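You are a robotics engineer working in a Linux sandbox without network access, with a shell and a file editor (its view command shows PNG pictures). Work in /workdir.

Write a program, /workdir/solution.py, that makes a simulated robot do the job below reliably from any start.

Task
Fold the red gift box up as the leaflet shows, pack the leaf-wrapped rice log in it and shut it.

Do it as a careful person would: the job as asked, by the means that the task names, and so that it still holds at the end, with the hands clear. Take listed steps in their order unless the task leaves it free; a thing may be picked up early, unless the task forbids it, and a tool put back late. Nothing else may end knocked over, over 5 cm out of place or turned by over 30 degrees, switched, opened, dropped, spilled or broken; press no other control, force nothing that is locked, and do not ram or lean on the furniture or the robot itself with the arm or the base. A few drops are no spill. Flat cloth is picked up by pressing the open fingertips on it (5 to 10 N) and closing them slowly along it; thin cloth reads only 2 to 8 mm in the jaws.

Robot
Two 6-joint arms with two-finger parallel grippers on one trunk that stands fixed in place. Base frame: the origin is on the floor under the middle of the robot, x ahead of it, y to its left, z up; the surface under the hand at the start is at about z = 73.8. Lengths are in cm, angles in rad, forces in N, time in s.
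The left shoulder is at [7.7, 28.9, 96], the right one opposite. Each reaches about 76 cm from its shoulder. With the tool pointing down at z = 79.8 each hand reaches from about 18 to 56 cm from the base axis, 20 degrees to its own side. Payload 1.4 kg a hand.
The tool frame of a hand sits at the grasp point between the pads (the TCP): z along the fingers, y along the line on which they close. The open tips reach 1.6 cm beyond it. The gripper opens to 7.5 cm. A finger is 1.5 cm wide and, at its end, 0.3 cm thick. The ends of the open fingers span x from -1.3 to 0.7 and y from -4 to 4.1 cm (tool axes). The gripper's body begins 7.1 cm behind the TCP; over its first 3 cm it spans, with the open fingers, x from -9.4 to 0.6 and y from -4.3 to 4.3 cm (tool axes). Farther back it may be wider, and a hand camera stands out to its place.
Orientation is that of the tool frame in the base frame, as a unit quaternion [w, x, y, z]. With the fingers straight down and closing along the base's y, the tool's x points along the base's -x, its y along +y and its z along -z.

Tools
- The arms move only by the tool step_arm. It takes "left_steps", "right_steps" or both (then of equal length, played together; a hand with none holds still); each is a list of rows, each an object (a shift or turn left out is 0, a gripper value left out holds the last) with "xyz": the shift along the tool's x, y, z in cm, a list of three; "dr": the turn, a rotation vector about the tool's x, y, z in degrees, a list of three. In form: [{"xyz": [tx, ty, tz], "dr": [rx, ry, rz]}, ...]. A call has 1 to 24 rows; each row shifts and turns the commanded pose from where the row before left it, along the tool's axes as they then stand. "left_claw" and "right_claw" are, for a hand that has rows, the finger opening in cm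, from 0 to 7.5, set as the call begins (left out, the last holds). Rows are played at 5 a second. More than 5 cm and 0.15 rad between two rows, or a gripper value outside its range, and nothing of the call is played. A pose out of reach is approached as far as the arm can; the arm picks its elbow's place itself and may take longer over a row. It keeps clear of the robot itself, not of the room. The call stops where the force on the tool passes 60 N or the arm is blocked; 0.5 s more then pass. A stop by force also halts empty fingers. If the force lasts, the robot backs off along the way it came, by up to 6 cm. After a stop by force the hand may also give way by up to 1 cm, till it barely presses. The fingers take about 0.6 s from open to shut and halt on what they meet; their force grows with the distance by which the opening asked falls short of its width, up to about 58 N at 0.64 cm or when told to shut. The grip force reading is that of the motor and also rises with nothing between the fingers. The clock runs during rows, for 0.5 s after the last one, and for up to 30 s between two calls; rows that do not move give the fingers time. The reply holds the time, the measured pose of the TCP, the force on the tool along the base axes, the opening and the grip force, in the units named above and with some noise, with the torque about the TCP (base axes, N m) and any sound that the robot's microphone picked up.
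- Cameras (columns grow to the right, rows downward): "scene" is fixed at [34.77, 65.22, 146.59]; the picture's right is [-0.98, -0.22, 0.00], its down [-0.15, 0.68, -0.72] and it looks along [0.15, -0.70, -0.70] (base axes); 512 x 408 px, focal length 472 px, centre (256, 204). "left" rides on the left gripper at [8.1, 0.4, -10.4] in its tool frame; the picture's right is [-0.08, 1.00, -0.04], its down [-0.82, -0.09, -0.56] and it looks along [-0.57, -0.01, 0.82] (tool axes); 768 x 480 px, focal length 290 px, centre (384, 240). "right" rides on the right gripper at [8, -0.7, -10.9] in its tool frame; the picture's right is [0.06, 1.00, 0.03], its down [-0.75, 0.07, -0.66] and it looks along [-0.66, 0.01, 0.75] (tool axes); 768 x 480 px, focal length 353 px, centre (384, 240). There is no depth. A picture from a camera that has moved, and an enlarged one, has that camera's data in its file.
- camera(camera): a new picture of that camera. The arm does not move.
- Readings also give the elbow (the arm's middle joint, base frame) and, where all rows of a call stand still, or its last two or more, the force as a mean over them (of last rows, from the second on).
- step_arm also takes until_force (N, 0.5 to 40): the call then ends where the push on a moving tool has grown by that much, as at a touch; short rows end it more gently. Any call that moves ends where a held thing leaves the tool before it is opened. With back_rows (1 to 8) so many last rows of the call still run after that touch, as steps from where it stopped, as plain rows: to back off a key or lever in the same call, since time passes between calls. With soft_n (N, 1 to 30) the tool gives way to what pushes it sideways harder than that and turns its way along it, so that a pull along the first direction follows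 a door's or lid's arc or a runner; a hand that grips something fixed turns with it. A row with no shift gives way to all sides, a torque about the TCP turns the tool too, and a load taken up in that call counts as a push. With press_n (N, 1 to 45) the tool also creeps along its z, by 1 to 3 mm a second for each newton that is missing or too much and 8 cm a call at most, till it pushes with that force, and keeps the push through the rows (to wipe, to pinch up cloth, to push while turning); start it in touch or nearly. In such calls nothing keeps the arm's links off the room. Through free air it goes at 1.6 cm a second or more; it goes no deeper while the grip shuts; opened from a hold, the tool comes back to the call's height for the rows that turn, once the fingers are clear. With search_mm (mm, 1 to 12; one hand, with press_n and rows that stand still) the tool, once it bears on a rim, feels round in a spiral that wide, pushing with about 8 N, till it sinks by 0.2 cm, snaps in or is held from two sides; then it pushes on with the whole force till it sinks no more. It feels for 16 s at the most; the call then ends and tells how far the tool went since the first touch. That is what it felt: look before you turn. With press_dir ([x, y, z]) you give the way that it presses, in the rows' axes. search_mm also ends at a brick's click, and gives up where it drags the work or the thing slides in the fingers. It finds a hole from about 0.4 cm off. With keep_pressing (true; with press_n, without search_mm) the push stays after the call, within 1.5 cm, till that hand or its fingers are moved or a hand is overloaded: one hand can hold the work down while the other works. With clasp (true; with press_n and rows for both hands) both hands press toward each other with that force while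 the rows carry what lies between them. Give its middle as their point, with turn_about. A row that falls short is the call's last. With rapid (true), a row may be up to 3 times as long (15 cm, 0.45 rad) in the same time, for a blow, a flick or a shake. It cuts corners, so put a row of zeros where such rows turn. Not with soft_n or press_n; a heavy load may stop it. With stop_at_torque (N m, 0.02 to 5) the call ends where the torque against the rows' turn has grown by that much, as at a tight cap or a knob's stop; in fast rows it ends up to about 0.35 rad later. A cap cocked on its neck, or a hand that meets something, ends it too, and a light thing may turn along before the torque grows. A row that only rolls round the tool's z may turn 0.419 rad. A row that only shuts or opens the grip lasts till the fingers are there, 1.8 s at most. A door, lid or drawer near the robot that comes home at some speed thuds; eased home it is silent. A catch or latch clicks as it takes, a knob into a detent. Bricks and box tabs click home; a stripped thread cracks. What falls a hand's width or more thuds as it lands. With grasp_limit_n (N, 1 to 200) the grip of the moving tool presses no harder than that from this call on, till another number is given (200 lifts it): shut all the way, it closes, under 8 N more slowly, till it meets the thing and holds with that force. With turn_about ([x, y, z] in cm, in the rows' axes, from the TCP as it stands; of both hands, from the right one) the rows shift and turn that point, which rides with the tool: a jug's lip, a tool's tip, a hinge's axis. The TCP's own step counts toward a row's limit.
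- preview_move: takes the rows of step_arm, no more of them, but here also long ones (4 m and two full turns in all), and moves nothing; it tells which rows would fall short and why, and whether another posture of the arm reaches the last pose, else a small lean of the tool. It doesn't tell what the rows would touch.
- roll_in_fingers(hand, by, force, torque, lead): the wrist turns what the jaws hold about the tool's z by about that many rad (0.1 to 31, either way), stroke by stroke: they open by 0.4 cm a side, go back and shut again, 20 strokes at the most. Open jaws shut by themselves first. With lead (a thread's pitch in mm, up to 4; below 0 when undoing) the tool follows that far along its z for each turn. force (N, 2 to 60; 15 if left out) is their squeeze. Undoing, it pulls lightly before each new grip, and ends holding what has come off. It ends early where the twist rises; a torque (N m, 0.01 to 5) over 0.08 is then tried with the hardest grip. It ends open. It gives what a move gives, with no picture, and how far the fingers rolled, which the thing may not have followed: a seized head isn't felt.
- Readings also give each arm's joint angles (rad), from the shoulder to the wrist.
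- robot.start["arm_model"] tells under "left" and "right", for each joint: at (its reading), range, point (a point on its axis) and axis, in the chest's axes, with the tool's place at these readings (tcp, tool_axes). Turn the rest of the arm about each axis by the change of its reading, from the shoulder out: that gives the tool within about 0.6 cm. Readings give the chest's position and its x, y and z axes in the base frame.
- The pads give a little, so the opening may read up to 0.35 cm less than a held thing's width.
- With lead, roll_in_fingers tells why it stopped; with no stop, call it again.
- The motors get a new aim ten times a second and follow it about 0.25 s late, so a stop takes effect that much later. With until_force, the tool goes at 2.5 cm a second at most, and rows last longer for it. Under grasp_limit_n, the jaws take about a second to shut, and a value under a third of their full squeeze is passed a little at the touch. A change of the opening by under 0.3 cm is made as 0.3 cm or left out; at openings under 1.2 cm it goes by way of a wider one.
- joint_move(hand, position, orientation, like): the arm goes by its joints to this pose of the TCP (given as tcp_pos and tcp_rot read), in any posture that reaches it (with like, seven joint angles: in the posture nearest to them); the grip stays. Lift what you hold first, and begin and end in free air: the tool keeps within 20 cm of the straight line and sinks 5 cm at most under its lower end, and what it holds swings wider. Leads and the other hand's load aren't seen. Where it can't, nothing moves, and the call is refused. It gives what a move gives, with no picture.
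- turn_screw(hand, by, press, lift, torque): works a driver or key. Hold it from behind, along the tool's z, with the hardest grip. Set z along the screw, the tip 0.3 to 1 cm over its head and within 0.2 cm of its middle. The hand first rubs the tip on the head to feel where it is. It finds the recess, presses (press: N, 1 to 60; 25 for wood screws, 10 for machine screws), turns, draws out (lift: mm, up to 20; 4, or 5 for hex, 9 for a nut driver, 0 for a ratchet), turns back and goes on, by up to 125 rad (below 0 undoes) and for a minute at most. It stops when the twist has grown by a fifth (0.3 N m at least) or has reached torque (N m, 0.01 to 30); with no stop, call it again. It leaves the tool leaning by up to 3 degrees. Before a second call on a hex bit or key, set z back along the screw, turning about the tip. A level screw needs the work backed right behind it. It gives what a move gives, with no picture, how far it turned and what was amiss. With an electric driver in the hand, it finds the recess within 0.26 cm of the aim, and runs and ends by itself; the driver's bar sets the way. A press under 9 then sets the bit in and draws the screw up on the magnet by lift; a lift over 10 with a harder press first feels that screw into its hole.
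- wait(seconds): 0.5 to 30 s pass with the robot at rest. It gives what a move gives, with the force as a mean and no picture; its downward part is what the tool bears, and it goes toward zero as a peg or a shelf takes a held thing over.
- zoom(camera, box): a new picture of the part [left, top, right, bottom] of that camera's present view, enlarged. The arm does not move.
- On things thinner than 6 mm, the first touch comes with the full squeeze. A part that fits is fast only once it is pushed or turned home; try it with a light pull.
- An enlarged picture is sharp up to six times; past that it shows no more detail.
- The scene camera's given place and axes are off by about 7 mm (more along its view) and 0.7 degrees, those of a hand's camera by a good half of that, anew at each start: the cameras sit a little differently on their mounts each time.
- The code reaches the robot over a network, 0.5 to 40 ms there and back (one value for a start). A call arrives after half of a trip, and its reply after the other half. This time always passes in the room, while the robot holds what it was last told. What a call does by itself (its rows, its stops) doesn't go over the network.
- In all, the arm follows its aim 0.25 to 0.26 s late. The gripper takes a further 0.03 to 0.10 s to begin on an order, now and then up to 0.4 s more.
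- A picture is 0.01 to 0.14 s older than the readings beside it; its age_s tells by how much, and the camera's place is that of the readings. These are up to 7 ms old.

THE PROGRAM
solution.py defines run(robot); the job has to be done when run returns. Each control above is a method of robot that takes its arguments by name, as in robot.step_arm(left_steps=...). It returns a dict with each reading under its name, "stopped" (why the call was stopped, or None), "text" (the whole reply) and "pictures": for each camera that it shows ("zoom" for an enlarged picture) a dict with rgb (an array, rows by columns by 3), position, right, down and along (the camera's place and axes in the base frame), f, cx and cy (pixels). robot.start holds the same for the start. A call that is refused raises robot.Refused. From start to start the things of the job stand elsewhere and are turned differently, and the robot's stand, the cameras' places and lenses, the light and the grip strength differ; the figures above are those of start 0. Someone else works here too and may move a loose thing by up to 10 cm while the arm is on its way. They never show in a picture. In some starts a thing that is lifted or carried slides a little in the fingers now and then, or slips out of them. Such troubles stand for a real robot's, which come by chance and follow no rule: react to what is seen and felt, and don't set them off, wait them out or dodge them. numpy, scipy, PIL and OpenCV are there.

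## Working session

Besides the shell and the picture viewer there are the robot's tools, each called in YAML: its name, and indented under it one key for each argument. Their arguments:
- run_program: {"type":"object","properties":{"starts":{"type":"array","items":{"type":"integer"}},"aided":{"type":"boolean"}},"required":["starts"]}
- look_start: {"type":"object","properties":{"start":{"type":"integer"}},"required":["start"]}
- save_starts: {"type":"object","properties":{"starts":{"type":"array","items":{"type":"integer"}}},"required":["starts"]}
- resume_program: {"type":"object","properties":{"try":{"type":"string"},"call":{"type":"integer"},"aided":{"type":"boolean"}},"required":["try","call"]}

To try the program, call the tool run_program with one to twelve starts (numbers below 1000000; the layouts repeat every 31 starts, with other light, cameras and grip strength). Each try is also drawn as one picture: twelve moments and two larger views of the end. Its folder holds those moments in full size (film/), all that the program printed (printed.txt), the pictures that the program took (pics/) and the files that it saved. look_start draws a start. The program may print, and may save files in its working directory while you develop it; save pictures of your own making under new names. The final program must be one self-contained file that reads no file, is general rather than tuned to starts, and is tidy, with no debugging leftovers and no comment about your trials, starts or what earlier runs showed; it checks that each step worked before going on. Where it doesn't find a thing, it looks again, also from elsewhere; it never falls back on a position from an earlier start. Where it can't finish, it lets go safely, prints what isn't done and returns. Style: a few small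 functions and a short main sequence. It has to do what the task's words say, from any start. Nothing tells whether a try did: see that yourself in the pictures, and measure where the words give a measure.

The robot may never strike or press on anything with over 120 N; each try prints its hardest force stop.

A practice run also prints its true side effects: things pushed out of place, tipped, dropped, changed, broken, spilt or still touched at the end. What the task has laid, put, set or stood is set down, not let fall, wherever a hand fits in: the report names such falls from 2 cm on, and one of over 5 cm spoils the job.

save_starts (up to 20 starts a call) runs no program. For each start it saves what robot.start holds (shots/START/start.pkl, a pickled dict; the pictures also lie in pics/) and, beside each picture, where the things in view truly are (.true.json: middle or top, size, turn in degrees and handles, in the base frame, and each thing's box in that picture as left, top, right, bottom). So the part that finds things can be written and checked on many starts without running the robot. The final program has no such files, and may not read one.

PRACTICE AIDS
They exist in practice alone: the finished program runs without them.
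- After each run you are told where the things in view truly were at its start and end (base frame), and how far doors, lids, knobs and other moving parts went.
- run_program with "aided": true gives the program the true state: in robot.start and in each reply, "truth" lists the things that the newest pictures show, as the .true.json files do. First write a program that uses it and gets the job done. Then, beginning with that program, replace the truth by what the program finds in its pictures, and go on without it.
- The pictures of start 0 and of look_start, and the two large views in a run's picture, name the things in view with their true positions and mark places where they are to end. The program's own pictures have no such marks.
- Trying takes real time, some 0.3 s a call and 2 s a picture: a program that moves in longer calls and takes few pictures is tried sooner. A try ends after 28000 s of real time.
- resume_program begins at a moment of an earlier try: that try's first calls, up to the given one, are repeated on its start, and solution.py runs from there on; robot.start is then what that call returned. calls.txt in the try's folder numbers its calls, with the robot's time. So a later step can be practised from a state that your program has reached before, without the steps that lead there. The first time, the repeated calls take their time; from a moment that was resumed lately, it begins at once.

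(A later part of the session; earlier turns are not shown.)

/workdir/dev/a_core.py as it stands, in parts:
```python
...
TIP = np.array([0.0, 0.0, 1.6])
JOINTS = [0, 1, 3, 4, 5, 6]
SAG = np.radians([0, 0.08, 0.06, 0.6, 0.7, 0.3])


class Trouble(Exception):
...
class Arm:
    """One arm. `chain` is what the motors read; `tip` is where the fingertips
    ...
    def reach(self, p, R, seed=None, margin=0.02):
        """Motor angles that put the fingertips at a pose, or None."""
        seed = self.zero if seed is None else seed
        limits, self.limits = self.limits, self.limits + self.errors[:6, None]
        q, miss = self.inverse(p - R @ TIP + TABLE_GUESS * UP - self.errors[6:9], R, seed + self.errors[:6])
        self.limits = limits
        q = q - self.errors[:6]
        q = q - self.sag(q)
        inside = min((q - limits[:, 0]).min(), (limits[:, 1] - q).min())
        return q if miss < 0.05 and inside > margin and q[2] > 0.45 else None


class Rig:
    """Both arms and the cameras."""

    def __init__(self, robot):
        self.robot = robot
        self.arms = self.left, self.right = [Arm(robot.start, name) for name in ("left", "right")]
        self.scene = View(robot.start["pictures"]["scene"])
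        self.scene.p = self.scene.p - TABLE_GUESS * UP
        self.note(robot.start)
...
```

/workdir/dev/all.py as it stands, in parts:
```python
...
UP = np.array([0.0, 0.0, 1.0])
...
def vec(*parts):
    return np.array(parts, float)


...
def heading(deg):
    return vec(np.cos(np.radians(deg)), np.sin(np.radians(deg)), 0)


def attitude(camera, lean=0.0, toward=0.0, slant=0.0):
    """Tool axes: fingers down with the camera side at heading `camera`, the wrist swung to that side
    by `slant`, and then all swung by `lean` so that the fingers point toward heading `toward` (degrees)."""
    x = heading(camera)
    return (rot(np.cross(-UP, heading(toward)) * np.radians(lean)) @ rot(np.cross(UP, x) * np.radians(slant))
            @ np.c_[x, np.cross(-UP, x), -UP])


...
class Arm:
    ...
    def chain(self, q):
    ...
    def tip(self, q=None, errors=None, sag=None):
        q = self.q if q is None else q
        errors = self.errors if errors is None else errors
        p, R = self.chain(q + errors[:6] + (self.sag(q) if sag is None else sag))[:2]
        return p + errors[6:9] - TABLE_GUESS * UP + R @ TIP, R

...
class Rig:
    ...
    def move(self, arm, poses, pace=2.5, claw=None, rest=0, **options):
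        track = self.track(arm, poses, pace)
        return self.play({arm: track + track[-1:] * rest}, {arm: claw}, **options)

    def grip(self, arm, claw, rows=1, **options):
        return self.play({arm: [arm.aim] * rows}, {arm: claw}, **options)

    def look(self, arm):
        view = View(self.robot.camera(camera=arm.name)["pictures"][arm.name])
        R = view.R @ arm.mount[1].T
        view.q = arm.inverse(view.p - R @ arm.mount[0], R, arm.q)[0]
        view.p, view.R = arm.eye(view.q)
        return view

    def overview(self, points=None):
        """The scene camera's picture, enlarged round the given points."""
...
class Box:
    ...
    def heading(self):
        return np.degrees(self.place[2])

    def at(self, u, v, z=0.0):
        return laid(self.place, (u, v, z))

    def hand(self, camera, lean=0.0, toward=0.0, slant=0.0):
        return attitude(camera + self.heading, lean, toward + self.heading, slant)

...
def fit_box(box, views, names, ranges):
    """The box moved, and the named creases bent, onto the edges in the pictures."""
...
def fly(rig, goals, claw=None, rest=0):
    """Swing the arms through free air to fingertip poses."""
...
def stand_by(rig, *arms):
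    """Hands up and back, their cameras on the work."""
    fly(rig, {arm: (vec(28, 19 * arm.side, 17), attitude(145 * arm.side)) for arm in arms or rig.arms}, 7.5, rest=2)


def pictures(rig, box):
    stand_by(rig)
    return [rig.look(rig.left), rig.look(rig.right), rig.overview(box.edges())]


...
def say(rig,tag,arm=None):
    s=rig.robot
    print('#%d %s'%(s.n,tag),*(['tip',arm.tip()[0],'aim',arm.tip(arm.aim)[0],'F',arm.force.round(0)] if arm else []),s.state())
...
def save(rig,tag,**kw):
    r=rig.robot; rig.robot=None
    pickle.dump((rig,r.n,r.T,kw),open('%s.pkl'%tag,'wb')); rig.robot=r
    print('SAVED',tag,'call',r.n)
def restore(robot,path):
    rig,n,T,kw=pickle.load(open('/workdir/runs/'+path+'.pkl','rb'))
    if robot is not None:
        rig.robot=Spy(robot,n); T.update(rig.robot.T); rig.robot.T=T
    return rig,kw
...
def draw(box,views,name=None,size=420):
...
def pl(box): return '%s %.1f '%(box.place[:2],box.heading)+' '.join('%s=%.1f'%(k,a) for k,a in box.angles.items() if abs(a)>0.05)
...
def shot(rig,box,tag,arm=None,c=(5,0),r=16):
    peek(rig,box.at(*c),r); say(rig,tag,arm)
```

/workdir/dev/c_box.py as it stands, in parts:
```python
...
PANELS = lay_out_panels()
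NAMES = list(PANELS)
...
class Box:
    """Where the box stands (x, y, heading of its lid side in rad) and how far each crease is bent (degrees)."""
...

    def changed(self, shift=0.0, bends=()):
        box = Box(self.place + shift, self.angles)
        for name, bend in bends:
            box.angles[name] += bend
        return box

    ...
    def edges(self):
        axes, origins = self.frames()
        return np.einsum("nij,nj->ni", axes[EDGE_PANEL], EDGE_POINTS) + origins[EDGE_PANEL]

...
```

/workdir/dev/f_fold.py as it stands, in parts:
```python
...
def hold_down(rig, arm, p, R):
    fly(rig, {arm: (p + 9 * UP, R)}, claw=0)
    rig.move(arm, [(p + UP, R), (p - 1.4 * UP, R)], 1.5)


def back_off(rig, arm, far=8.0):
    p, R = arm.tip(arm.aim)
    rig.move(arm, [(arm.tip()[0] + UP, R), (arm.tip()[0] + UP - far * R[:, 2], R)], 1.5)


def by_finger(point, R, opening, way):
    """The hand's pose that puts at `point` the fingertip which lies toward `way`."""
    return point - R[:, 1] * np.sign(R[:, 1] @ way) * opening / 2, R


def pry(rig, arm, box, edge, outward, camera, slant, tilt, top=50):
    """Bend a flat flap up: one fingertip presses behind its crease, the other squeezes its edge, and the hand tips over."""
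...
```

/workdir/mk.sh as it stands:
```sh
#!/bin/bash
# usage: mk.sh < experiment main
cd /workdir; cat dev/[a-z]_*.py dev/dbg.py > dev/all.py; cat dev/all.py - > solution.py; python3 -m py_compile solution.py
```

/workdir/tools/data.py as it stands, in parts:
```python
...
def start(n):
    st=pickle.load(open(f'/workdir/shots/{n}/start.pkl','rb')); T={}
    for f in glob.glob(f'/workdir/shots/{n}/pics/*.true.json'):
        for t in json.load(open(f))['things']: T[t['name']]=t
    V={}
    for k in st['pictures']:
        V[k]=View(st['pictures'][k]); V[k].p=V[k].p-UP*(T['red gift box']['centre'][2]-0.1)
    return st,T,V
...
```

resume_program:
  try: "019_start0"
  call: 111
  aided: true

```text
start 0: the program ran to its end; ended at 146 s after 5 calls; force stops 0; side effects: gift box is still touched; picture: runs/025_start0/film.png
truly, at the start (base frame, cm): red gift box middle [42.1, 5.6, 73.9], turned -86.0 degrees; leaf-wrapped rice log middle [56.2, -11.8, 76.0], turned -72.0 degrees; red gift box inside top [42.5, 5.6, 74.0], turned -86.0 degrees; red gift box left front ear middle [33.7, 16.1, 73.9], turned to -0.0 degrees (shut 90.0, open 0.0); red gift box front wall middle [34.2, 5.1, 73.9], turned to -0.0 degrees (shut 90.0, open 0.0); red gift box right inner wall middle [43.2, -12.4, 73.9], turned to -0.0 degrees (shut 90.0, open 0.0); red gift box right wall top middle [43.1, -9.4, 73.9], turned to -0.0 degrees (shut 90.0, open 0.0); red gift box left outer wall middle [41.4, 17.5, 73.9], turned to -0.0 degrees (shut 90.0, open 0.0); red gift box right front ear middle [35.1, -5.9, 73.9], turned to -0.0 degrees (shut 90.0, open 0.0); red gift box left wall top middle [41.2, 20.6, 73.9], turned to -0.0 degrees (shut 90.0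, open 0.0); red gift box right outer wall middle [42.9, -6.3, 73.9], turned to -0.0 degrees (shut 90.0, open 0.0); red gift box left inner wall middle [41.0, 23.6, 73.9], turned to -0.0 degrees (shut 90.0, open 0.0); red gift box left back ear middle [49.2, 17.1, 73.9], turned to -0.0 degrees (shut 90.0, open 0.0); red gift box back wall middle [50.1, 6.1, 73.9], turned to -0.0 degrees (shut 90.0, open 0.0); red gift box right back ear middle [50.6, -5.0, 73.9], turned to -0.0 degrees (shut 90.0, open 0.0); filter chamber middle [44.2, -40.7, 76.5], turned -90.0 degrees
truly, at the end (base frame, cm): red gift box middle [45.5, 3.6, 73.9], turned 2.0 degrees; leaf-wrapped rice log middle [61.8, -18.7, 76.0], turned -51.0 degrees; red gift box inside top [45.5, 4.0, 74.0], turned 2.0 degrees; red gift box front wall middle [45.8, -4.3, 74.0], turned to 2.4 degrees (shut 90.0, open 0.0); red gift box left front ear middle [34.8, -4.5, 74.0], turned to 0.0 degrees (shut 90.0, open 0.0); red gift box left outer wall middle [33.6, 3.2, 73.9], turned to 0.0 degrees (shut 90.0, open 0.0); red gift box left wall top middle [30.5, 3.1, 73.9], turned to -0.0 degrees (shut 90.0, open 0.0); red gift box back wall middle [45.2, 11.6, 73.9], turned to 0.0 degrees (shut 90.0, open 0.0); red gift box right front ear middle [56.9, -3.7, 74.0], turned to 0.0 degrees (shut 90.0, open 0.0); red gift box left back ear middle [34.2, 11.0, 73.9], turned to 0.0 degrees (shut 90.0, open 0.0); red gift box left inner wall middle [27.5, 3.0, 73.9], turned to -0.0 degrees (shut 90.0, open 0.0); red gift box right outer wall middle [57.5, 4.1, 73.9], turned to 0.0 degrees (shut 90.0, open 0.0); red gift box right wall top middle [60.5, 4.2, 73.9], turned to 0.4 degrees (shut 90.0, open 0.0); red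 gift box right back ear middle [56.3, 11.8, 73.9], turned to 0.1 degrees (shut 90.0, open 0.0); red gift box lid middle [44.9, 19.4, 73.9], turned to -0.0 degrees (shut 90.0, open 0.0); red gift box right inner wall middle [63.5, 4.3, 73.9], turned to 0.1 degrees (shut 90.0, open 0.0)
truly, parts that move: red gift box left front ear turns from 90 (shut) to 0 (open) degrees: -0 at the start, -0 to -0 on the way, 0 at the end; red gift box front wall turns from 90 (shut) to 0 (open) degrees: -0 at the start, -0 to 2.4 on the way, 2.4 at the end; red gift box right inner wall turns from 90 (shut) to 0 (open) degrees: -0 at the start, -0 to 0.1 on the way, 0.1 at the end; red gift box right wall top turns from 90 (shut) to 0 (open) degrees: -0 at the start, -0 to 0.4 on the way, 0.4 at the end; red gift box left outer wall turns from 90 (shut) to 0 (open) degrees: -0 at the start, -0 to -0 on the way, 0 at the end; red gift box right front ear turns from 90 (shut) to 0 (open) degrees: -0 at the start, -0 to -0 on the way, 0 at the end; red gift box left wall top turns from 90 (shut) to 0 (open) degrees: -0 at the start, -0 to -0 on the way, -0 at the end; red gift box right outer wall turns from 90 (shut) to 0 (open) degrees: -0 at the start, -0 to -0 on the way, 0 at the end
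   pry 6.1 -5.84 0.34 1.3 [ 2. -2.  5.] 4.41
TROUBLE the left hand cannot reach [42.5 -4.5 10.3] [('run', 936), ('pry', 870), ('move', 220), ('track', 202)]
```

```bash
cd /workdir && python3 - <<'E'
s=open('dev/f_fold.py').read()
i=s.index('def pry')
s=s[:i]+'''def pry(rig, arm, box, edge, outward, camera, slant, tilt, top=45, opening=7.2, squeeze=4, press=1.4):
    """Bend a flat flap up: one fingertip presses behind its crease, the other squeezes its edge, and the hand tips over."""
    out = heading(box.heading + outward)
    p, R = by_finger(box.at(*edge) + 0.5 * out, box.hand(camera, -tilt, outward, slant), opening, out)
    fly(rig, {arm: (p + 6 * UP, R)}, opening)
    rig.move(arm, [(p + 0.6 * UP, R), (p - press * UP, R)], 1.0)
    rig.grip(arm, 3, grasp_limit_n=squeeze)
    pivot = (arm.tip()[0] - out * arm.opening / 2) * [1, 1, 0] - press * UP
    def tell(): print('|%.2f %.2f t%.1f'%(arm.opening,((arm.tip()[0]-box.at(*edge))@out+arm.opening/2),np.degrees(arm.tip()[1][:,2]@out)),end=' ')
    print('   pry',edge,tilt,squeeze,press,end=' '); tell()
    def tip_over(leans):
        rig.move(arm, [by_finger(pivot, box.hand(camera, lean, outward, slant), arm.opening, -out) for lean in leans]); tell()
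    tip_over(np.linspace(-tilt, 1, 5))
    tip_over(np.r_[1.5:6:0.7, 8:top:6])
    rig.grip(arm, 7.5, grasp_limit_n=200)
    rig.move(arm, [(arm.tip()[0] + 7 * UP, None)]); print()
'''
open('dev/f_fold.py','w').write(s)
E
cat > /tmp/main.py <<'E'
@guarded
def run(robot):
    rig,kw=restore(robot,'019_start%d/b'%(0 if robot.start['time']<140 else 9)); box=kw['box']; L,Rt=rig.arms
    TR={'front':'front wall','tuck':'tuck flap','left inner':'left inner wall','left top':'left wall top'}
    for i,tilt in enumerate((2,2,3)):
        if box.angles['front']<15: pry(rig,L,box,(-10.78,3.5),180,90,0,tilt)
        if box.angles['tuck']<15: pry(rig,L,box,(25.98,2),0,90,0,tilt,opening=6.7)
        if box.angles['left inner']<15: pry(rig,L,box,(0,20.8),90,0,0,tilt,opening=7.4,top=27)
        V=pictures(rig,box)
        for n in TR: box.angles[n]=rig.robot.T['red gift box '+TR[n]]['now']
        box=fit_box(box,V,list(TR),(20,12,6,3)); say(rig,pl(box)); draw(box,V,'f%d'%i)
        if min(box.angles['front'],box.angles['tuck'])>15: break
    save(rig,'p',box=box,V=V,centre=kw['centre'])
E
./mk.sh < /tmp/main.py
```

```text
(no output)
```

resume_program:
  try: "019_start0"
  call: 111
  aided: true

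```text
start 0: the program ran to its end; ended at 172 s after 15 calls; force stops 0; side effects: none; picture: runs/026_start0/film.png
truly, at the start (base frame, cm): red gift box middle [42.1, 5.6, 73.9], turned -86.0 degrees; leaf-wrapped rice log middle [56.2, -11.8, 76.0], turned -72.0 degrees; red gift box inside top [42.5, 5.6, 74.0], turned -86.0 degrees; red gift box left front ear middle [33.7, 16.1, 73.9], turned to -0.0 degrees (shut 90.0, open 0.0); red gift box front wall middle [34.2, 5.1, 73.9], turned to -0.0 degrees (shut 90.0, open 0.0); red gift box right inner wall middle [43.2, -12.4, 73.9], turned to -0.0 degrees (shut 90.0, open 0.0); red gift box right wall top middle [43.1, -9.4, 73.9], turned to -0.0 degrees (shut 90.0, open 0.0); red gift box left outer wall middle [41.4, 17.5, 73.9], turned to -0.0 degrees (shut 90.0, open 0.0); red gift box right front ear middle [35.1, -5.9, 73.9], turned to -0.0 degrees (shut 90.0, open 0.0); red gift box left wall top middle [41.2, 20.6, 73.9], turned to -0.0 degrees (shut 90.0, open 0.0); red gift box right outer wall middle [42.9, -6.3, 73.9], turned to -0.0 degrees (shut 90.0, open 0.0); red gift box left inner wall middle [41.0, 23.6, 73.9], turned to -0.0 degrees (shut 90.0, open 0.0); red gift box left back ear middle [49.2, 17.1, 73.9], turned to -0.0 degrees (shut 90.0, open 0.0); red gift box back wall middle [50.1, 6.1, 73.9], turned to -0.0 degrees (shut 90.0, open 0.0); red gift box right back ear middle [50.6, -5.0, 73.9], turned to -0.0 degrees (shut 90.0, open 0.0); filter chamber middle [44.2, -40.7, 76.5], turned -90.0 degrees
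truly, at the end (base frame, cm): red gift box middle [45.3, 4.2, 73.9], turned 2.0 degrees; leaf-wrapped rice log middle [61.8, -18.7, 76.0], turned -51.0 degrees; red gift box inside top [45.3, 4.6, 74.0], turned 2.0 degrees; red gift box left back ear middle [34.0, 11.7, 73.9], turned to 0.0 degrees (shut 90.0, open 0.0); red gift box left outer wall middle [33.4, 3.9, 73.9], turned to 0.0 degrees (shut 90.0, open 0.0); red gift box left wall top middle [30.3, 3.8, 73.9], turned to -0.0 degrees (shut 90.0, open 0.0); red gift box left inner wall middle [27.3, 3.8, 73.9], turned to -0.0 degrees (shut 90.0, open 0.0); red gift box left lid wing middle [34.5, 19.9, 73.9], turned to 0.1 degrees (shut 90.0, open 0.0); red gift box left front ear middle [34.5, -3.8, 74.0], turned to 0.0 degrees (shut 90.0, open 0.0); red gift box back wall middle [45.1, 12.2, 73.9], turned to -0.0 degrees (shut 90.0, open 0.0); red gift box lid middle [44.9, 20.0, 73.9], turned to -0.7 degrees (shut 90.0, open 0.0); red gift box front wall middle [45.5, -3.7, 74.0], turned to 2.9 degrees (shut 90.0, open 0.0); red gift box tuck flap middle [44.7, 27.5, 74.1], turned to 5.8 degrees (shut 90.0, open 0.0); red gift box right back ear middle [56.2, 12.3, 73.9], turned to 0.1 degrees (shut 90.0, open 0.0); red gift box right outer wall middle [57.3, 4.6, 73.9], turned to 0.0 degrees (shut 90.0, open 0.0); red gift box right lid wing middle [55.2, 20.4, 73.9], turned to 0.1 degrees (shut 90.0, open 0.0)
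truly, parts that move: red gift box left front ear turns from 90 (shut) to 0 (open) degrees: -0 at the start, -0 to -0 on the way, 0 at the end; red gift box front wall turns from 90 (shut) to 0 (open) degrees: -0 at the start, -0 to 2.9 on the way, 2.9 at the end; red gift box right inner wall turns from 90 (shut) to 0 (open) degrees: -0 at the start, -0 to 0.1 on the way, 0.1 at the end; red gift box right wall top turns from 90 (shut) to 0 (open) degrees: -0 at the start, -0 to 0.4 on the way, 0.4 at the end; red gift box left outer wall turns from 90 (shut) to 0 (open) degrees: -0 at the start, -0 to -0 on the way, 0 at the end; red gift box right front ear turns from 90 (shut) to 0 (open) degrees: -0 at the start, -0 to -0 on the way, 0 at the end; red gift box left wall top turns from 90 (shut) to 0 (open) degrees: -0 at the start, -0 to -0 on the way, -0 at the end; red gift box right outer wall turns from 90 (shut) to 0 (open) degrees: -0 at the start, -0 to 0.1 on the way, 0 at the end
   pry (-10.78, 3.5) 2 4 1.4 |5.80 0.14 t-1.3 |5.79 0.12 t0.5 |4.15 -1.29 t40.7 
   pry (25.98, 2) 2 4 1.4 |5.29 -0.31 t-2.0 |5.29 -0.40 t-0.2 |2.92 -2.43 t40.2 
   !! call 126 None ['left hand out of reach, approached as far as the arm can: row 12 (row 12: the arm would meet the other arm; short by 2.1 cm and 0.122 rad)']
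TROUBLE an arm was stopped on its way [('run', 942), ('pry', 862), ('fly', 706)]
```

```bash
cd /workdir && sed -i 's/        if box.angles\[.front.\]<15: pry/        fly(rig,{Rt:(vec(28,-32,19),attitude(180))})\n&/' /tmp/main.py && ./mk.sh < /tmp/main.py
```

```text
(no output)
```

resume_program:
  try: "019_start0"
  call: 111
  aided: true

```text
start 0: the program ran to its end; ended at 305 s after 78 calls; force stops 0; side effects: none; picture: runs/027_start0/film.png
truly, at the start (base frame, cm): red gift box middle [42.1, 5.6, 73.9], turned -86.0 degrees; leaf-wrapped rice log middle [56.2, -11.8, 76.0], turned -72.0 degrees; red gift box inside top [42.5, 5.6, 74.0], turned -86.0 degrees; red gift box left front ear middle [33.7, 16.1, 73.9], turned to -0.0 degrees (shut 90.0, open 0.0); red gift box front wall middle [34.2, 5.1, 73.9], turned to -0.0 degrees (shut 90.0, open 0.0); red gift box right inner wall middle [43.2, -12.4, 73.9], turned to -0.0 degrees (shut 90.0, open 0.0); red gift box right wall top middle [43.1, -9.4, 73.9], turned to -0.0 degrees (shut 90.0, open 0.0); red gift box left outer wall middle [41.4, 17.5, 73.9], turned to -0.0 degrees (shut 90.0, open 0.0); red gift box right front ear middle [35.1, -5.9, 73.9], turned to -0.0 degrees (shut 90.0, open 0.0); red gift box left wall top middle [41.2, 20.6, 73.9], turned to -0.0 degrees (shut 90.0, open 0.0); red gift box right outer wall middle [42.9, -6.3, 73.9], turned to -0.0 degrees (shut 90.0, open 0.0); red gift box left inner wall middle [41.0, 23.6, 73.9], turned to -0.0 degrees (shut 90.0, open 0.0); red gift box left back ear middle [49.2, 17.1, 73.9], turned to -0.0 degrees (shut 90.0, open 0.0); red gift box back wall middle [50.1, 6.1, 73.9], turned to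 -0.0 degrees (shut 90.0, open 0.0); red gift box right back ear middle [50.6, -5.0, 73.9], turned to -0.0 degrees (shut 90.0, open 0.0); filter chamber middle [44.2, -40.7, 76.5], turned -90.0 degrees
truly, at the end (base frame, cm): red gift box middle [48.0, 5.6, 73.9], turned 3.0 degrees; leaf-wrapped rice log middle [61.8, -18.7, 76.0], turned -51.0 degrees; red gift box inside top [48.0, 6.0, 74.0], turned 3.0 degrees; red gift box left lid wing middle [36.8, 20.8, 73.9], turned to 0.1 degrees (shut 90.0, open 0.0); red gift box left back ear middle [36.5, 12.7, 73.9], turned to 0.2 degrees (shut 90.0, open 0.0); red gift box left inner wall middle [30.1, 4.5, 74.2], turned to 7.6 degrees (shut 90.0, open 0.0); red gift box left wall top middle [33.0, 4.7, 73.9], turned to -0.1 degrees (shut 90.0, open 0.0); red gift box left outer wall middle [36.1, 4.9, 73.9], turned to 0.0 degrees (shut 90.0, open 0.0); red gift box left front ear middle [37.5, -2.7, 74.8], turned to 0.0 degrees (shut 90.0, open 0.0); red gift box lid middle [47.1, 21.3, 73.9], turned to 0.0 degrees (shut 90.0, open 0.0); red gift box tuck flap middle [46.7, 28.7, 74.7], turned to 18.8 degrees (shut 90.0, open 0.0); red gift box back wall middle [47.6, 13.5, 73.9], turned to -0.0 degrees (shut 90.0, open 0.0); red gift box front wall middle [48.5, -2.2, 74.8], turned to 20.5 degrees (shut 90.0, open 0.0); filter chamber middle [44.2, -40.7, 76.5], turned -90.0 degrees; red gift box right lid wing middle [57.5, 22.1, 73.9], turned to 0.1 degrees (shut 90.0, open 0.0); red gift box right back ear middle [58.6, 14.0, 73.9], turned to 0.1 degrees (shut 90.0, open 0.0)
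truly, parts that move: red gift box left front ear turns from 90 (shut) to 0 (open) degrees: -0 at the start, -0 to -0 on the way, 0 at the end; red gift box front wall turns from 90 (shut) to 0 (open) degrees: -0 at the start, -0 to 54.3 on the way, 20.5 at the end; red gift box right inner wall turns from 90 (shut) to 0 (open) degrees: -0 at the start, -0 to 0.1 on the way, 0.1 at the end; red gift box right wall top turns from 90 (shut) to 0 (open) degrees: -0 at the start, -0 to 0.4 on the way, 0.4 at the end; red gift box left outer wall turns from 90 (shut) to 0 (open) degrees: -0 at the start, -0.1 to 0.1 on the way, 0 at the end; red gift box right front ear turns from 90 (shut) to 0 (open) degrees: -0 at the start, -0 to -0 on the way, 0 at the end; red gift box left wall top turns from 90 (shut) to 0 (open) degrees: -0 at the start, -0.4 to 12.1 on the way, -0.1 at the end; red gift box right outer wall turns from 90 (shut) to 0 (open) degrees: -0 at the start, -0 to 0.1 on the way, 0 at the end
   pry (-10.78, 3.5) 2 4 1.4 |6.06 0.22 t-1.3 |5.70 0.13 t0.5 |3.36 -1.75 t40.8 
   pry (25.98, 2) 2 4 1.4 |5.64 -0.01 t-1.9 |5.64 -0.16 t-0.2 |3.90 -1.83 t39.8 
   pry (0, 20.8) 2 4 1.4 |5.59 -0.53 t-2.5 |5.59 -0.55 t0.3 |5.56 -0.87 t25.2 
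#137 [45.84  4.2 ] 91.3 front=3.5 tuck=6.5 left top=-2.7 left inner=8.0 box [45.6, 4.9, 73.9] 91 t0 F=4 tuck=4 iL=5
   pry (-10.78, 3.5) 2 4 1.4 |6.06 0.29 t-1.3 |5.78 0.16 t0.4 |3.10 -1.87 t40.6 
   pry (25.98, 2) 2 4 1.4 |5.21 -0.21 t-2.0 |5.21 -0.36 t-0.4 |2.90 -2.00 t40.2 
   pry (0, 20.8) 2 4 1.4 |6.61 -0.28 t-3.0 |6.61 -0.31 t0.4 |5.62 -1.12 t25.1 
#163 [46.87  4.66] 92.8 front=6.4 tuck=6.0 left top=-2.6 left inner=9.5 box [46.7, 5.4, 73.9] 92 t0 F=6 tuck=4 iL=7
   pry (-10.78, 3.5) 3 4 1.4 |5.49 0.17 t-1.8 |5.19 0.16 t0.6 |5.17 -0.10 t41.5 
   pry (25.98, 2) 3 4 1.4 |4.69 -0.37 t-2.5 |4.67 -0.43 t0.1 |4.65 -1.04 t40.3 
   pry (0, 20.8) 3 4 1.4 |7.21 -0.13 t-3.5 |6.96 -0.36 t0.5 |5.38 -1.73 t25.5 
#189 [48.28  4.84] 94.0 front=20.7 tuck=20.5 left top=-3.2 left inner=10.7 box [48.0, 5.6, 73.9] 93 t0 F=20 tuck=19 iL=8
SAVED p call 189
```

```bash
cd /workdir && python3 - <<'E'
s=open('dev/f_fold.py').read()
s=s.replace("(p - press * UP, R)], 1.0)","(p - 1.2 * UP, R)], 1.0)").replace("press=1.4","press=3.2")
s=s.replace("np.degrees(arm.tip()[1][:,2]@out)),end=' ')","np.degrees(arm.tip()[1][:,2]@out)),'z%.2f F%.0f g%.1f'%(arm.tip()[0][2]-abs(arm.tip()[1][2,1])*arm.opening/2,arm.force[2],rig.reply[arm.name+'_grip_force']),end=' ')")
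s=s.replace("    tip_over(np.r_[1.5:6:0.7, 8:top:6])\n","    tip_over(np.r_[1.5:6:0.7, 8:15:3])\n    tip_over(np.r_[18:top:4])\n")
open('dev/f_fold.py','w').write(s)
E
./mk.sh < /tmp/main.py
```

```text
(no output)
```

resume_program:
  try: "019_start0"
  call: 111
  aided: true

```text
start 0: the program ran to its end; ended at 237 s after 50 calls; force stops 0; side effects: none; picture: runs/028_start0/film.png
truly, at the start (base frame, cm): red gift box middle [42.1, 5.6, 73.9], turned -86.0 degrees; leaf-wrapped rice log middle [56.2, -11.8, 76.0], turned -72.0 degrees; red gift box inside top [42.5, 5.6, 74.0], turned -86.0 degrees; red gift box left front ear middle [33.7, 16.1, 73.9], turned to -0.0 degrees (shut 90.0, open 0.0); red gift box front wall middle [34.2, 5.1, 73.9], turned to -0.0 degrees (shut 90.0, open 0.0); red gift box right inner wall middle [43.2, -12.4, 73.9], turned to -0.0 degrees (shut 90.0, open 0.0); red gift box right wall top middle [43.1, -9.4, 73.9], turned to -0.0 degrees (shut 90.0, open 0.0); red gift box left outer wall middle [41.4, 17.5, 73.9], turned to -0.0 degrees (shut 90.0, open 0.0); red gift box right front ear middle [35.1, -5.9, 73.9], turned to -0.0 degrees (shut 90.0, open 0.0); red gift box left wall top middle [41.2, 20.6, 73.9], turned to -0.0 degrees (shut 90.0, open 0.0); red gift box right outer wall middle [42.9, -6.3, 73.9], turned to -0.0 degrees (shut 90.0, open 0.0); red gift box left inner wall middle [41.0, 23.6, 73.9], turned to -0.0 degrees (shut 90.0, open 0.0); red gift box left back ear middle [49.2, 17.1, 73.9], turned to -0.0 degrees (shut 90.0, open 0.0); red gift box back wall middle [50.1, 6.1, 73.9], turned to -0.0 degrees (shut 90.0, open 0.0); red gift box right back ear middle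 [50.6, -5.0, 73.9], turned to -0.0 degrees (shut 90.0, open 0.0); filter chamber middle [44.2, -40.7, 76.5], turned -90.0 degrees
truly, at the end (base frame, cm): red gift box middle [46.6, 4.6, 73.9], turned 5.0 degrees; leaf-wrapped rice log middle [61.8, -18.7, 76.0], turned -51.0 degrees; red gift box inside top [46.5, 5.0, 74.0], turned 5.0 degrees; red gift box left lid wing middle [34.8, 19.4, 73.9], turned to 0.1 degrees (shut 90.0, open 0.0); red gift box left back ear middle [34.8, 11.3, 73.9], turned to 0.0 degrees (shut 90.0, open 0.0); red gift box left front ear middle [36.3, -4.1, 74.7], turned to 0.0 degrees (shut 90.0, open 0.0); red gift box left inner wall middle [28.7, 2.9, 74.4], turned to 10.6 degrees (shut 90.0, open 0.0); red gift box lid middle [45.1, 20.3, 73.9], turned to 0.0 degrees (shut 90.0, open 0.0); red gift box tuck flap middle [44.4, 27.6, 74.9], turned to 23.3 degrees (shut 90.0, open 0.0); red gift box left wall top middle [31.6, 3.2, 73.9], turned to -0.3 degrees (shut 90.0, open 0.0); red gift box left outer wall middle [34.7, 3.4, 73.9], turned to 0.1 degrees (shut 90.0, open 0.0); red gift box back wall middle [45.8, 12.5, 73.9], turned to -0.0 degrees (shut 90.0, open 0.0); red gift box front wall middle [47.3, -3.2, 74.8], turned to 19.3 degrees (shut 90.0, open 0.0); filter chamber middle [44.2, -40.7, 76.5], turned -90.0 degrees; red gift box right lid wing middle [55.4, 21.3, 73.9], turned to 0.1 degrees (shut 90.0, open 0.0); red gift box right back ear middle [56.9, 13.3, 73.9], turned to 0.1 degrees (shut 90.0, open 0.0)
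truly, parts that move: red gift box left front ear turns from 90 (shut) to 0 (open) degrees: -0 at the start, -0 to -0 on the way, 0 at the end; red gift box front wall turns from 90 (shut) to 0 (open) degrees: -0 at the start, -0 to 54.5 on the way, 19.3 at the end; red gift box right inner wall turns from 90 (shut) to 0 (open) degrees: -0 at the start, -0 to 0.1 on the way, 0.1 at the end; red gift box right wall top turns from 90 (shut) to 0 (open) degrees: -0 at the start, -0 to 0.4 on the way, 0.4 at the end; red gift box left outer wall turns from 90 (shut) to 0 (open) degrees: -0 at the start, -0.1 to 0.1 on the way, 0.1 at the end; red gift box right front ear turns from 90 (shut) to 0 (open) degrees: -0 at the start, -0 to -0 on the way, 0 at the end; red gift box left wall top turns from 90 (shut) to 0 (open) degrees: -0 at the start, -0.7 to 8.1 on the way, -0.3 at the end; red gift box right outer wall turns from 90 (shut) to 0 (open) degrees: -0 at the start, -0 to 0.1 on the way, 0 at the end
   pry (-10.78, 3.5) 2 4 3.2 |6.04 0.26 t-1.2 z0.29 F6 g3.2 |6.03 0.27 t0.7 z0.26 F14 g2.6 |5.71 0.05 t13.7 z0.27 F13 g5.6 |3.64 -1.00 t41.4 z0.26 F11 g0.1 
   pry (25.98, 2) 2 4 3.2 |4.32 -0.68 t-2.3 z-0.16 F5 g4.6 |4.32 -0.72 t-0.5 z-0.22 F15 g4.1 |4.32 -0.83 t12.9 z0.06 F16 g3.5 |2.91 -2.11 t39.3 z0.14 F11 g0.1 
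   pry (0, 20.8) 2 4 3.2 |6.60 -0.46 t-3.3 z0.10 F10 g4.9 |6.58 -0.52 t-0.6 z0.28 F20 g4.2 |6.15 -0.77 t13.9 z0.35 F19 g10.6 |5.44 -1.41 t26.1 z0.39 F12 g3.9 
#140 [46.29  3.71] 92.1 front=6.7 tuck=6.8 left top=-5.7 left inner=16.7 box [46.0, 4.4, 73.9] 92 t0 F=7 tuck=5 iL=11
   pry (-10.78, 3.5) 2 4 3.2 |6.04 0.19 t-1.4 z0.27 F4 g3.3 |5.54 0.10 t0.7 z0.29 F11 g7.5 |5.50 -0.07 t14.6 z0.29 F13 g5.8 |5.17 0.08 t41.7 z0.29 F12 g21.1 
   pry (25.98, 2) 2 4 3.2 |5.54 -0.05 t-1.8 z-0.17 F6 g4.6 |5.54 -0.16 t-0.6 z-0.22 F14 g3.9 |5.19 -0.37 t13.4 z-0.11 F15 g5.5 |5.04 -1.15 t39.8 z0.14 F11 g2.7 
#161 [46.74  3.74] 95.8 front=19.6 tuck=24.7 left top=-2.9 left inner=13.7 box [46.6, 4.6, 73.9] 95 t0 F=19 tuck=23 iL=11
SAVED p call 161
```

```bash
cd /workdir
python3 - <<'E'
s=open('/workdir/dev/f_fold.py').read()
i=s.index('def pry')
s=s[:i]+'''def keep_away(rig, arm):
    fly(rig, {arm: (vec(28, 32 * arm.side, 19), attitude(180))})


def pry(rig, arm, box, name, along, camera, bend, hold=0):
    """Bend a flap up from a panel that lies flat: one fingertip presses behind the crease,
    the other squeezes the flap, and the hand tips over."""
    _, crease, way, corners = PANELS[name]
    outward, angle = np.degrees(np.arctan2(way[1], way[0])), box.slope(name)
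    out, crease = heading(box.heading + outward), box.at(*crease + along * np.cross(UP, way))
    span = ((corners - PANELS[name][1]) @ way).max() * np.cos(np.radians(angle))
    opening = 7.5 if angle > 60 else min(span + 1.6, 7.5)

    def axes(lean):
        return box.hand(camera, lean, outward)

    def tip_over(leans, press):
        rig.move(arm, [by_finger(pivot - press * UP, axes(lean), arm.opening, -out) for lean in leans]); tell()

    def tell(): print('|%.2f %.2f t%.1f'%(arm.opening,((arm.tip()[0]-crease)@out-arm.opening/2*abs(arm.tip()[1][:,1]@out)),np.degrees(np.arcsin(arm.tip()[1][:,2]@out))),'F%.0f g%.0f'%(arm.force[2],rig.reply[arm.name+'_grip_force']),end=' ')
    p = crease + (0 if angle > 60 else span + 0.5 - opening / 2) * out
    fly(rig, {arm: (p + 7.5 * UP, axes(4))}, opening)
    rig.move(arm, [(p + 0.6 * UP, axes(-2)), (p - 1.2 * UP, axes(-2))], 1.0)
    rig.grip(arm, 0, grasp_limit_n=4)
    pivot = (arm.tip()[0] - out * arm.opening / 2) * [1, 1, 0]
    print('   pry',name,round(angle),round(bend),end=' '); tell()
    if arm.opening < 1:
        rig.grip(arm, 0, grasp_limit_n=15)
        top = min(bend - 90, 61)
        tip_over(np.linspace(0, top, 10), 0.3)
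        rig.grip(arm, None, 5 * hold + 1)
        tip_over(np.linspace(top, -5, 10), 0.3)
    else:
        top = np.clip(bend - angle - 6, 15, 58)
        tip_over(np.r_[-2:6:0.7, 8:15:3], 3.2)
        tip_over(np.r_[18:top:4, top], 3.2)
        rig.grip(arm, None, 5 * hold + 1)
        tip_over(np.r_[top:top / 2:-6], 1.0)
    rig.grip(arm, min(arm.opening + 2, 7.5), grasp_limit_n=200)
    rig.move(arm, [(arm.tip()[0] + 7.5 * UP, None)]); print()
'''
open('/workdir/dev/f_fold.py','w').write(s)
s=open('/workdir/dev/c_box.py').read()
s=s.replace('''    def changed(self''','''    def slope(self, name):
        """A flap's bend, with that of the narrow strip it hangs from."""
        return self.angles[name] + (self.angles[PANELS[name][0]] if name.endswith("inner") else 0)

    def changed(self''')
open('/workdir/dev/c_box.py','w').write(s)
E
cat >> dev/dbg.py <<'E'
TRUE={n:'red gift box '+(n.replace('wing','lid wing').replace('top','wall top')+(' wall' if n.split()[-1] in('front','back','outer','inner') else ' flap' if n=='tuck' else '')) for n in NAMES[1:]}
def tsurvey(rig,box,names=(),tag=None):
    """pictures + truth; keeps a sample for offline work"""
    s=rig.robot; n0=s.n; stand_by(rig); V=[]; fresh=set()
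    for f in (lambda:rig.look(rig.left),lambda:rig.look(rig.right),lambda:rig.overview(np.r_[box.edges(),Box(box.place).edges(),[box.at(5,0,21)]])):
        V.append(f()); fresh|=s.fresh
    b=s.T['red gift box']; tp=vec(*b['centre'][:2],np.radians(b['yaw']+90))
    if not hasattr(rig,'off'): rig.off=vec(0.22,-0.85,0.005) if abs(rig.scene.p[1])>40 else vec(0,0,0)
    true=Box(tp+rig.off,{n:(s.T[TRUE[n]]['now'] if n!='base' and TRUE[n] in s.T else 0.0) for n in NAMES})
    pickle.dump(([(v.rgb,v.f,v.centre,v.p,v.R) for v in V],box.place,box.angles,true.place,true.angles,[n for n in NAMES[1:] if TRUE[n] in fresh],list(names)),open('sv%d.pkl'%s.n,'wb'))
    new=fit_box(true,V,[],(8,5,3)); rig.off=rig.off+0.5*(new.place-true.place)
    say(rig,'%s %.1f'%(new.place[:2],new.heading))
    if tag: draw(new,V,tag)
    return new
E
cat > /tmp/main.py <<'E'
@guarded
def run(robot):
    rig,kw=restore(robot,'028_start0/p'); box=kw['box']; L,Rt=rig.arms
    for i in range(5):
        keep_away(rig,Rt)
        pry(rig,L,box,'front',-3.5,90,140,hold=4)
        box=tsurvey(rig,box,['front'],'f%d'%i)
        if box.angles['front']>75: break
    save(rig,'f',box=box,centre=kw['centre'])
E
./mk.sh < /tmp/main.py
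```

```text
(no output)
```

resume_program:
  try: "028_start0"
  call: 161
  aided: true

```text
start 0: the program ran to its end; ended at 267 s after 16 calls; force stops 0; side effects: none; picture: runs/029_start0/film.png
truly, at the start (base frame, cm): red gift box middle [42.1, 5.6, 73.9], turned -86.0 degrees; leaf-wrapped rice log middle [56.2, -11.8, 76.0], turned -72.0 degrees; red gift box inside top [42.5, 5.6, 74.0], turned -86.0 degrees; red gift box left front ear middle [33.7, 16.1, 73.9], turned to -0.0 degrees (shut 90.0, open 0.0); red gift box front wall middle [34.2, 5.1, 73.9], turned to -0.0 degrees (shut 90.0, open 0.0); red gift box right inner wall middle [43.2, -12.4, 73.9], turned to -0.0 degrees (shut 90.0, open 0.0); red gift box right wall top middle [43.1, -9.4, 73.9], turned to -0.0 degrees (shut 90.0, open 0.0); red gift box left outer wall middle [41.4, 17.5, 73.9], turned to -0.0 degrees (shut 90.0, open 0.0); red gift box right front ear middle [35.1, -5.9, 73.9], turned to -0.0 degrees (shut 90.0, open 0.0); red gift box left wall top middle [41.2, 20.6, 73.9], turned to -0.0 degrees (shut 90.0, open 0.0); red gift box right outer wall middle [42.9, -6.3, 73.9], turned to -0.0 degrees (shut 90.0, open 0.0); red gift box left inner wall middle [41.0, 23.6, 73.9], turned to -0.0 degrees (shut 90.0, open 0.0); red gift box left back ear middle [49.2, 17.1, 73.9], turned to -0.0 degrees (shut 90.0, open 0.0); red gift box back wall middle [50.1, 6.1, 73.9], turned to -0.0 degrees (shut 90.0, open 0.0); red gift box right back ear middle [50.6, -5.0, 73.9], turned to -0.0 degrees (shut 90.0, open 0.0); filter chamber middle [44.2, -40.7, 76.5], turned -90.0 degrees
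truly, at the end (base frame, cm): red gift box middle [48.0, 4.3, 73.9], turned 5.0 degrees; leaf-wrapped rice log middle [61.8, -18.7, 76.0], turned -51.0 degrees; red gift box inside top [48.0, 4.7, 74.0], turned 5.0 degrees; red gift box front wall middle [48.6, -2.7, 75.9], turned to 47.6 degrees (shut 90.0, open 0.0); red gift box left front ear middle [37.6, -3.5, 75.8], turned to 0.0 degrees (shut 90.0, open 0.0); red gift box left outer wall middle [36.1, 3.3, 73.9], turned to 0.0 degrees (shut 90.0, open 0.0); red gift box left wall top middle [33.1, 3.0, 73.9], turned to -0.3 degrees (shut 90.0, open 0.0); red gift box right front ear middle [59.6, -1.7, 75.8], turned to 0.0 degrees (shut 90.0, open 0.0); red gift box left inner wall middle [30.1, 2.8, 74.4], turned to 10.6 degrees (shut 90.0, open 0.0); red gift box back wall middle [47.4, 12.2, 73.9], turned to -0.0 degrees (shut 90.0, open 0.0); red gift box left back ear middle [36.4, 11.1, 73.9], turned to 0.0 degrees (shut 90.0, open 0.0); red gift box right outer wall middle [59.9, 5.3, 73.9], turned to 0.0 degrees (shut 90.0, open 0.0); red gift box right wall top middle [63.0, 5.5, 73.9], turned to 0.4 degrees (shut 90.0, open 0.0); red gift box right back ear middle [58.4, 12.9, 73.9], turned to 0.1 degrees (shut 90.0, open 0.0); red gift box lid middle [46.7, 20.0, 73.9], turned to -0.0 degrees (shut 90.0, open 0.0); red gift box left lid wing middle [36.4, 19.3, 73.9], turned to 0.1 degrees (shut 90.0, open 0.0)
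truly, parts that move: red gift box left front ear turns from 90 (shut) to 0 (open) degrees: -0 at the start, -0 to -0 on the way, 0 at the end; red gift box front wall turns from 90 (shut) to 0 (open) degrees: -0 at the start, -0 to 87.3 on the way, 47.6 at the end; red gift box right inner wall turns from 90 (shut) to 0 (open) degrees: -0 at the start, -0 to 0.1 on the way, 0.1 at the end; red gift box right wall top turns from 90 (shut) to 0 (open) degrees: -0 at the start, -0 to 0.4 on the way, 0.4 at the end; red gift box left outer wall turns from 90 (shut) to 0 (open) degrees: -0 at the start, -0.1 to 0.1 on the way, 0 at the end; red gift box right front ear turns from 90 (shut) to 0 (open) degrees: -0 at the start, -0 to -0 on the way, 0 at the end; red gift box left wall top turns from 90 (shut) to 0 (open) degrees: -0 at the start, -0.7 to 8.1 on the way, -0.3 at the end; red gift box right outer wall turns from 90 (shut) to 0 (open) degrees: -0 at the start, -0 to 0.1 on the way, 0 at the end
   pry front 20 140 |5.03 0.02 t-1.4 F3 g4 |5.01 -0.08 t13.5 F14 g3 |4.67 1.54 t63.2 F9 g4 |3.89 1.67 t37.7 F2 g5 
#175 [48.27  3.49] 95.2 box [48.0, 4.3, 73.9] 95 t0 F=48 tuck=23 iL=11
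TROUBLE the left hand cannot reach [45.4 -3.5  0.6] [('run', 982), ('pry', 884), ('move', 220), ('track', 202)]
```

```bash
cd /workdir && cat > /tmp/main.py <<'E'
@guarded
def run(robot):
    rig,kw=restore(robot,'028_start0/p'); box=kw['box']; L,Rt=rig.arms
    D=[]
    def log(arm):
        at,R,points,axes=arm.chain(arm.q)
        J=np.c_[np.cross(axes,(at-points)/100),axes]
        D.append((arm.aim-arm.q,J@np.r_[arm.force,rig.reply[arm.name+'_moment']]))
    keep_away(rig,Rt)
    for p,R in ((vec(33,30,0),attitude(180)),(vec(38,34,0),attitude(150,40,-60))):
        fly(rig,{L:(p+5*UP,R)},0)
        for d in ((0,0,1),(0,0,-3),(1,0,-4),(0,1.5,-4),(0,-1.5,-5),(-1.5,0,-5),(0,0,-2),(0,0,4)):
            rig.move(L,[(p+d,R)],1.0,rest=3); log(L)
    D=np.array(D)
    for j in range(6):
        A=np.c_[D[:,0,j],np.ones(len(D))]; c,res=np.linalg.lstsq(A,D[:,1,j],rcond=None)[:2]; print(j,c,np.sqrt(res/len(D)),np.ptp(D[:,1,j]), D[[0,7,8,15],1,j])
E
./mk.sh < /tmp/main.py
```

```text
(no output)
```

resume_program:
  try: "028_start0"
  call: 161

```text
start 0: the program ran to its end; ended at 272 s after 19 calls; force stops 0; side effects: none; picture: runs/030_start0/film.png
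truly, at the start (base frame, cm): red gift box middle [42.1, 5.6, 73.9], turned -86.0 degrees; leaf-wrapped rice log middle [56.2, -11.8, 76.0], turned -72.0 degrees; red gift box inside top [42.5, 5.6, 74.0], turned -86.0 degrees; red gift box left front ear middle [33.7, 16.1, 73.9], turned to -0.0 degrees (shut 90.0, open 0.0); red gift box front wall middle [34.2, 5.1, 73.9], turned to -0.0 degrees (shut 90.0, open 0.0); red gift box right inner wall middle [43.2, -12.4, 73.9], turned to -0.0 degrees (shut 90.0, open 0.0); red gift box right wall top middle [43.1, -9.4, 73.9], turned to -0.0 degrees (shut 90.0, open 0.0); red gift box left outer wall middle [41.4, 17.5, 73.9], turned to -0.0 degrees (shut 90.0, open 0.0); red gift box right front ear middle [35.1, -5.9, 73.9], turned to -0.0 degrees (shut 90.0, open 0.0); red gift box left wall top middle [41.2, 20.6, 73.9], turned to -0.0 degrees (shut 90.0, open 0.0); red gift box right outer wall middle [42.9, -6.3, 73.9], turned to -0.0 degrees (shut 90.0, open 0.0); red gift box left inner wall middle [41.0, 23.6, 73.9], turned to -0.0 degrees (shut 90.0, open 0.0); red gift box left back ear middle [49.2, 17.1, 73.9], turned to -0.0 degrees (shut 90.0, open 0.0); red gift box back wall middle [50.1, 6.1, 73.9], turned to -0.0 degrees (shut 90.0, open 0.0); red gift box right back ear middle [50.6, -5.0, 73.9], turned to -0.0 degrees (shut 90.0, open 0.0); filter chamber middle [44.2, -40.7, 76.5], turned -90.0 degrees
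truly, at the end (base frame, cm): red gift box middle [46.6, 4.6, 73.9], turned 5.0 degrees; leaf-wrapped rice log middle [61.8, -18.7, 76.0], turned -51.0 degrees; red gift box inside top [46.5, 5.0, 74.0], turned 5.0 degrees; red gift box tuck flap middle [44.4, 27.6, 74.9], turned to 23.3 degrees (shut 90.0, open 0.0); red gift box left lid wing middle [34.8, 19.4, 73.9], turned to 0.1 degrees (shut 90.0, open 0.0); red gift box lid middle [45.1, 20.3, 73.9], turned to 0.0 degrees (shut 90.0, open 0.0); red gift box right lid wing middle [55.4, 21.3, 73.9], turned to 0.1 degrees (shut 90.0, open 0.0); red gift box left back ear middle [34.8, 11.3, 73.9], turned to 0.0 degrees (shut 90.0, open 0.0); red gift box back wall middle [45.8, 12.5, 73.9], turned to -0.0 degrees (shut 90.0, open 0.0); filter chamber middle [44.2, -40.7, 76.5], turned -90.0 degrees; glass with sweet milk middle [31.6, -50.5, 78.0], turned -86.0 degrees; red gift box right back ear middle [56.9, 13.3, 73.9], turned to 0.1 degrees (shut 90.0, open 0.0); red gift box left outer wall middle [34.7, 3.4, 73.9], turned to 0.1 degrees (shut 90.0, open 0.0); red gift box left wall top middle [31.6, 3.2, 73.9], turned to -0.3 degrees (shut 90.0, open 0.0); red gift box left inner wall middle [28.7, 2.9, 74.4], turned to 10.6 degrees (shut 90.0, open 0.0); red gift box left front ear middle [36.3, -4.1, 74.7], turned to 0.0 degrees (shut 90.0, open 0.0)
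truly, parts that move: red gift box left front ear turns from 90 (shut) to 0 (open) degrees: -0 at the start, -0 to -0 on the way, 0 at the end; red gift box front wall turns from 90 (shut) to 0 (open) degrees: -0 at the start, -0 to 19.3 on the way, 19.3 at the end; red gift box right inner wall turns from 90 (shut) to 0 (open) degrees: -0 at the start, -0 to -0 on the way, -0 at the end; red gift box right wall top turns from 90 (shut) to 0 (open) degrees: -0 at the start, -0 to -0 on the way, -0 at the end; red gift box left outer wall turns from 90 (shut) to 0 (open) degrees: -0 at the start, -0 to 0.1 on the way, 0.1 at the end; red gift box right front ear turns from 90 (shut) to 0 (open) degrees: -0 at the start, -0 to -0 on the way, -0 at the end; red gift box left wall top turns from 90 (shut) to 0 (open) degrees: -0 at the start, -0.3 to -0 on the way, -0.3 at the end; red gift box right outer wall turns from 90 (shut) to 0 (open) degrees: -0 at the start, -0 to -0 on the way, -0 at the end
0 [-78.81   0.08] [0.32] 7.174715805499471 [-0.09  0.11  0.12 -0.34]
1 [-73.75   0.13] [0.77] 10.026121954841745 [-0.3   0.48 -0.27  0.32]
2 [-77.99   0.64] [0.53] 5.401166049087277 [-0.24  0.46 -0.26  0.33]
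3 [-7.35  0.33] [0.49] 2.1716439233939813 [-0.03  0.07 -0.05  0.09]
4 [-12.08  -0.04] [0.23] 2.3546286677247967 [ 0.05 -0.06 -0.12  0.15]
5 [-13.25  -0.03] [0.09] 0.9688811098850247 [-0.    0.01  0.04 -0.01]
```

```bash
cd /workdir
python3 - <<'E'
s=open('/workdir/dev/a_core.py').read()
s=s.replace('''SAG = np.radians([0, 0.08, 0.06, 0.6, 0.7, 0.3])
''','''SAG = np.radians([0, 0.08, 0.06, 0.6, 0.7, 0.3])
STIFFNESS = np.array([80, 80, 80, 10, 10, 10])
''')
s=s.replace('''and q[2] > 0.45 else None
''','''and q[2] > 0.45 else None

    def pressing(self, p, R, force, point=None):
        """The pose to aim at so that the soft arm, held back at (p, R), pushes with a force at a point."""
        q = self.reach(p, R, self.aim, 0.0)
        if q is None:
            return p, R
        tcp, axes_now, points, axes = self.chain(q)
        levers = tcp + axes_now @ TIP + (0 if point is None else point - p) - points
        return self.tip(q + (axes * np.cross(levers / 100, force)).sum(1) / STIFFNESS)
''')
open('/workdir/dev/a_core.py','w').write(s)
s=open('/workdir/dev/f_fold.py').read()
s=s.replace("rig.move(arm, [(p + UP, R), (p - 1.4 * UP, R)], 1.5)","rig.move(arm, [(p + UP, R), (p, R), arm.pressing(p, R, -8 * UP)], 1.5)")
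s=s.replace("[by_finger(pivot - press * UP, axes(lean), arm.opening, -out) for lean in leans]","[arm.pressing(*by_finger(pivot, axes(lean), arm.opening, -out), -press * UP, pivot) for lean in leans]")
s=s.replace("(p - 1.2 * UP, axes(-2))","arm.pressing(p, axes(-2), -4 * UP)").replace(", 3.2)",", 10)").replace(":-6], 1.0)",":-6], 3)").replace(", 10), 0.3)",", 10), 1)")
s+='''

def round_back(box, radius, angle, lean, v=0.0):
    """A fingertip pose behind the back wall, given round that wall's crease."""
    u, z = radius * heading(angle)[:2]
    return box.at(5.09 + u, v, z), box.hand(90, lean, 180)


def raise_back(rig, box):
    """Scoop the lid up by its flap and slide down behind it, until the back wall leans in."""
    hold_down(rig, rig.right, box.at(-2, 1), box.hand(120, 20, -30))
    way = [(22.6, 14), (22.6, 0.3), (19.3, 0.6), (18.6, 10), (17.8, 25), (16.5, 45), (14, 60), (9, 66), (4.5, 72), (4.5, 90), (4.5, 110)]
    fly(rig, {rig.left: round_back(box, *way[0], 57)}, 0)
    for w in way[1:]:
        rig.move(rig.left, [round_back(box, *w, 57)], 1.2); shot(rig,box,str(w),rig.left,(8,0))
    rig.move(rig.left, [round_back(box, 14, 15, 57)], 1.5)
    back_off(rig, rig.right)
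'''
open('/workdir/dev/f_fold.py','w').write(s)
E
cat > /tmp/main.py <<'E'
@guarded
def run(robot):
    rig,kw=restore(robot,'028_start0/p'); box=kw['box']; L,Rt=rig.arms
    keep_away(rig,Rt)
    R=attitude(145,20,-45); hold_down(rig,L,box.at(3,0),R); rig.move(L,[L.pressing(box.at(3,0)+[-2.5,5.5,0],R,-5*UP)],1); back_off(rig,L)
    box=tsurvey(rig,box)
    for i in range(5):
        keep_away(rig,Rt)
        pry(rig,L,box,'front',-4,90,143,hold=4)
        box=tsurvey(rig,box,['front'],'f%d'%i)
        if box.angles['front']>80: break
    save(rig,'f',box=box,centre=kw['centre'])
    raise_back(rig,box)
    box=tsurvey(rig,box,['back','lid','tuck'],'b')
    save(rig,'b',box=box,centre=kw['centre'])
E
./mk.sh < /tmp/main.py
```

```text
(no output)
```

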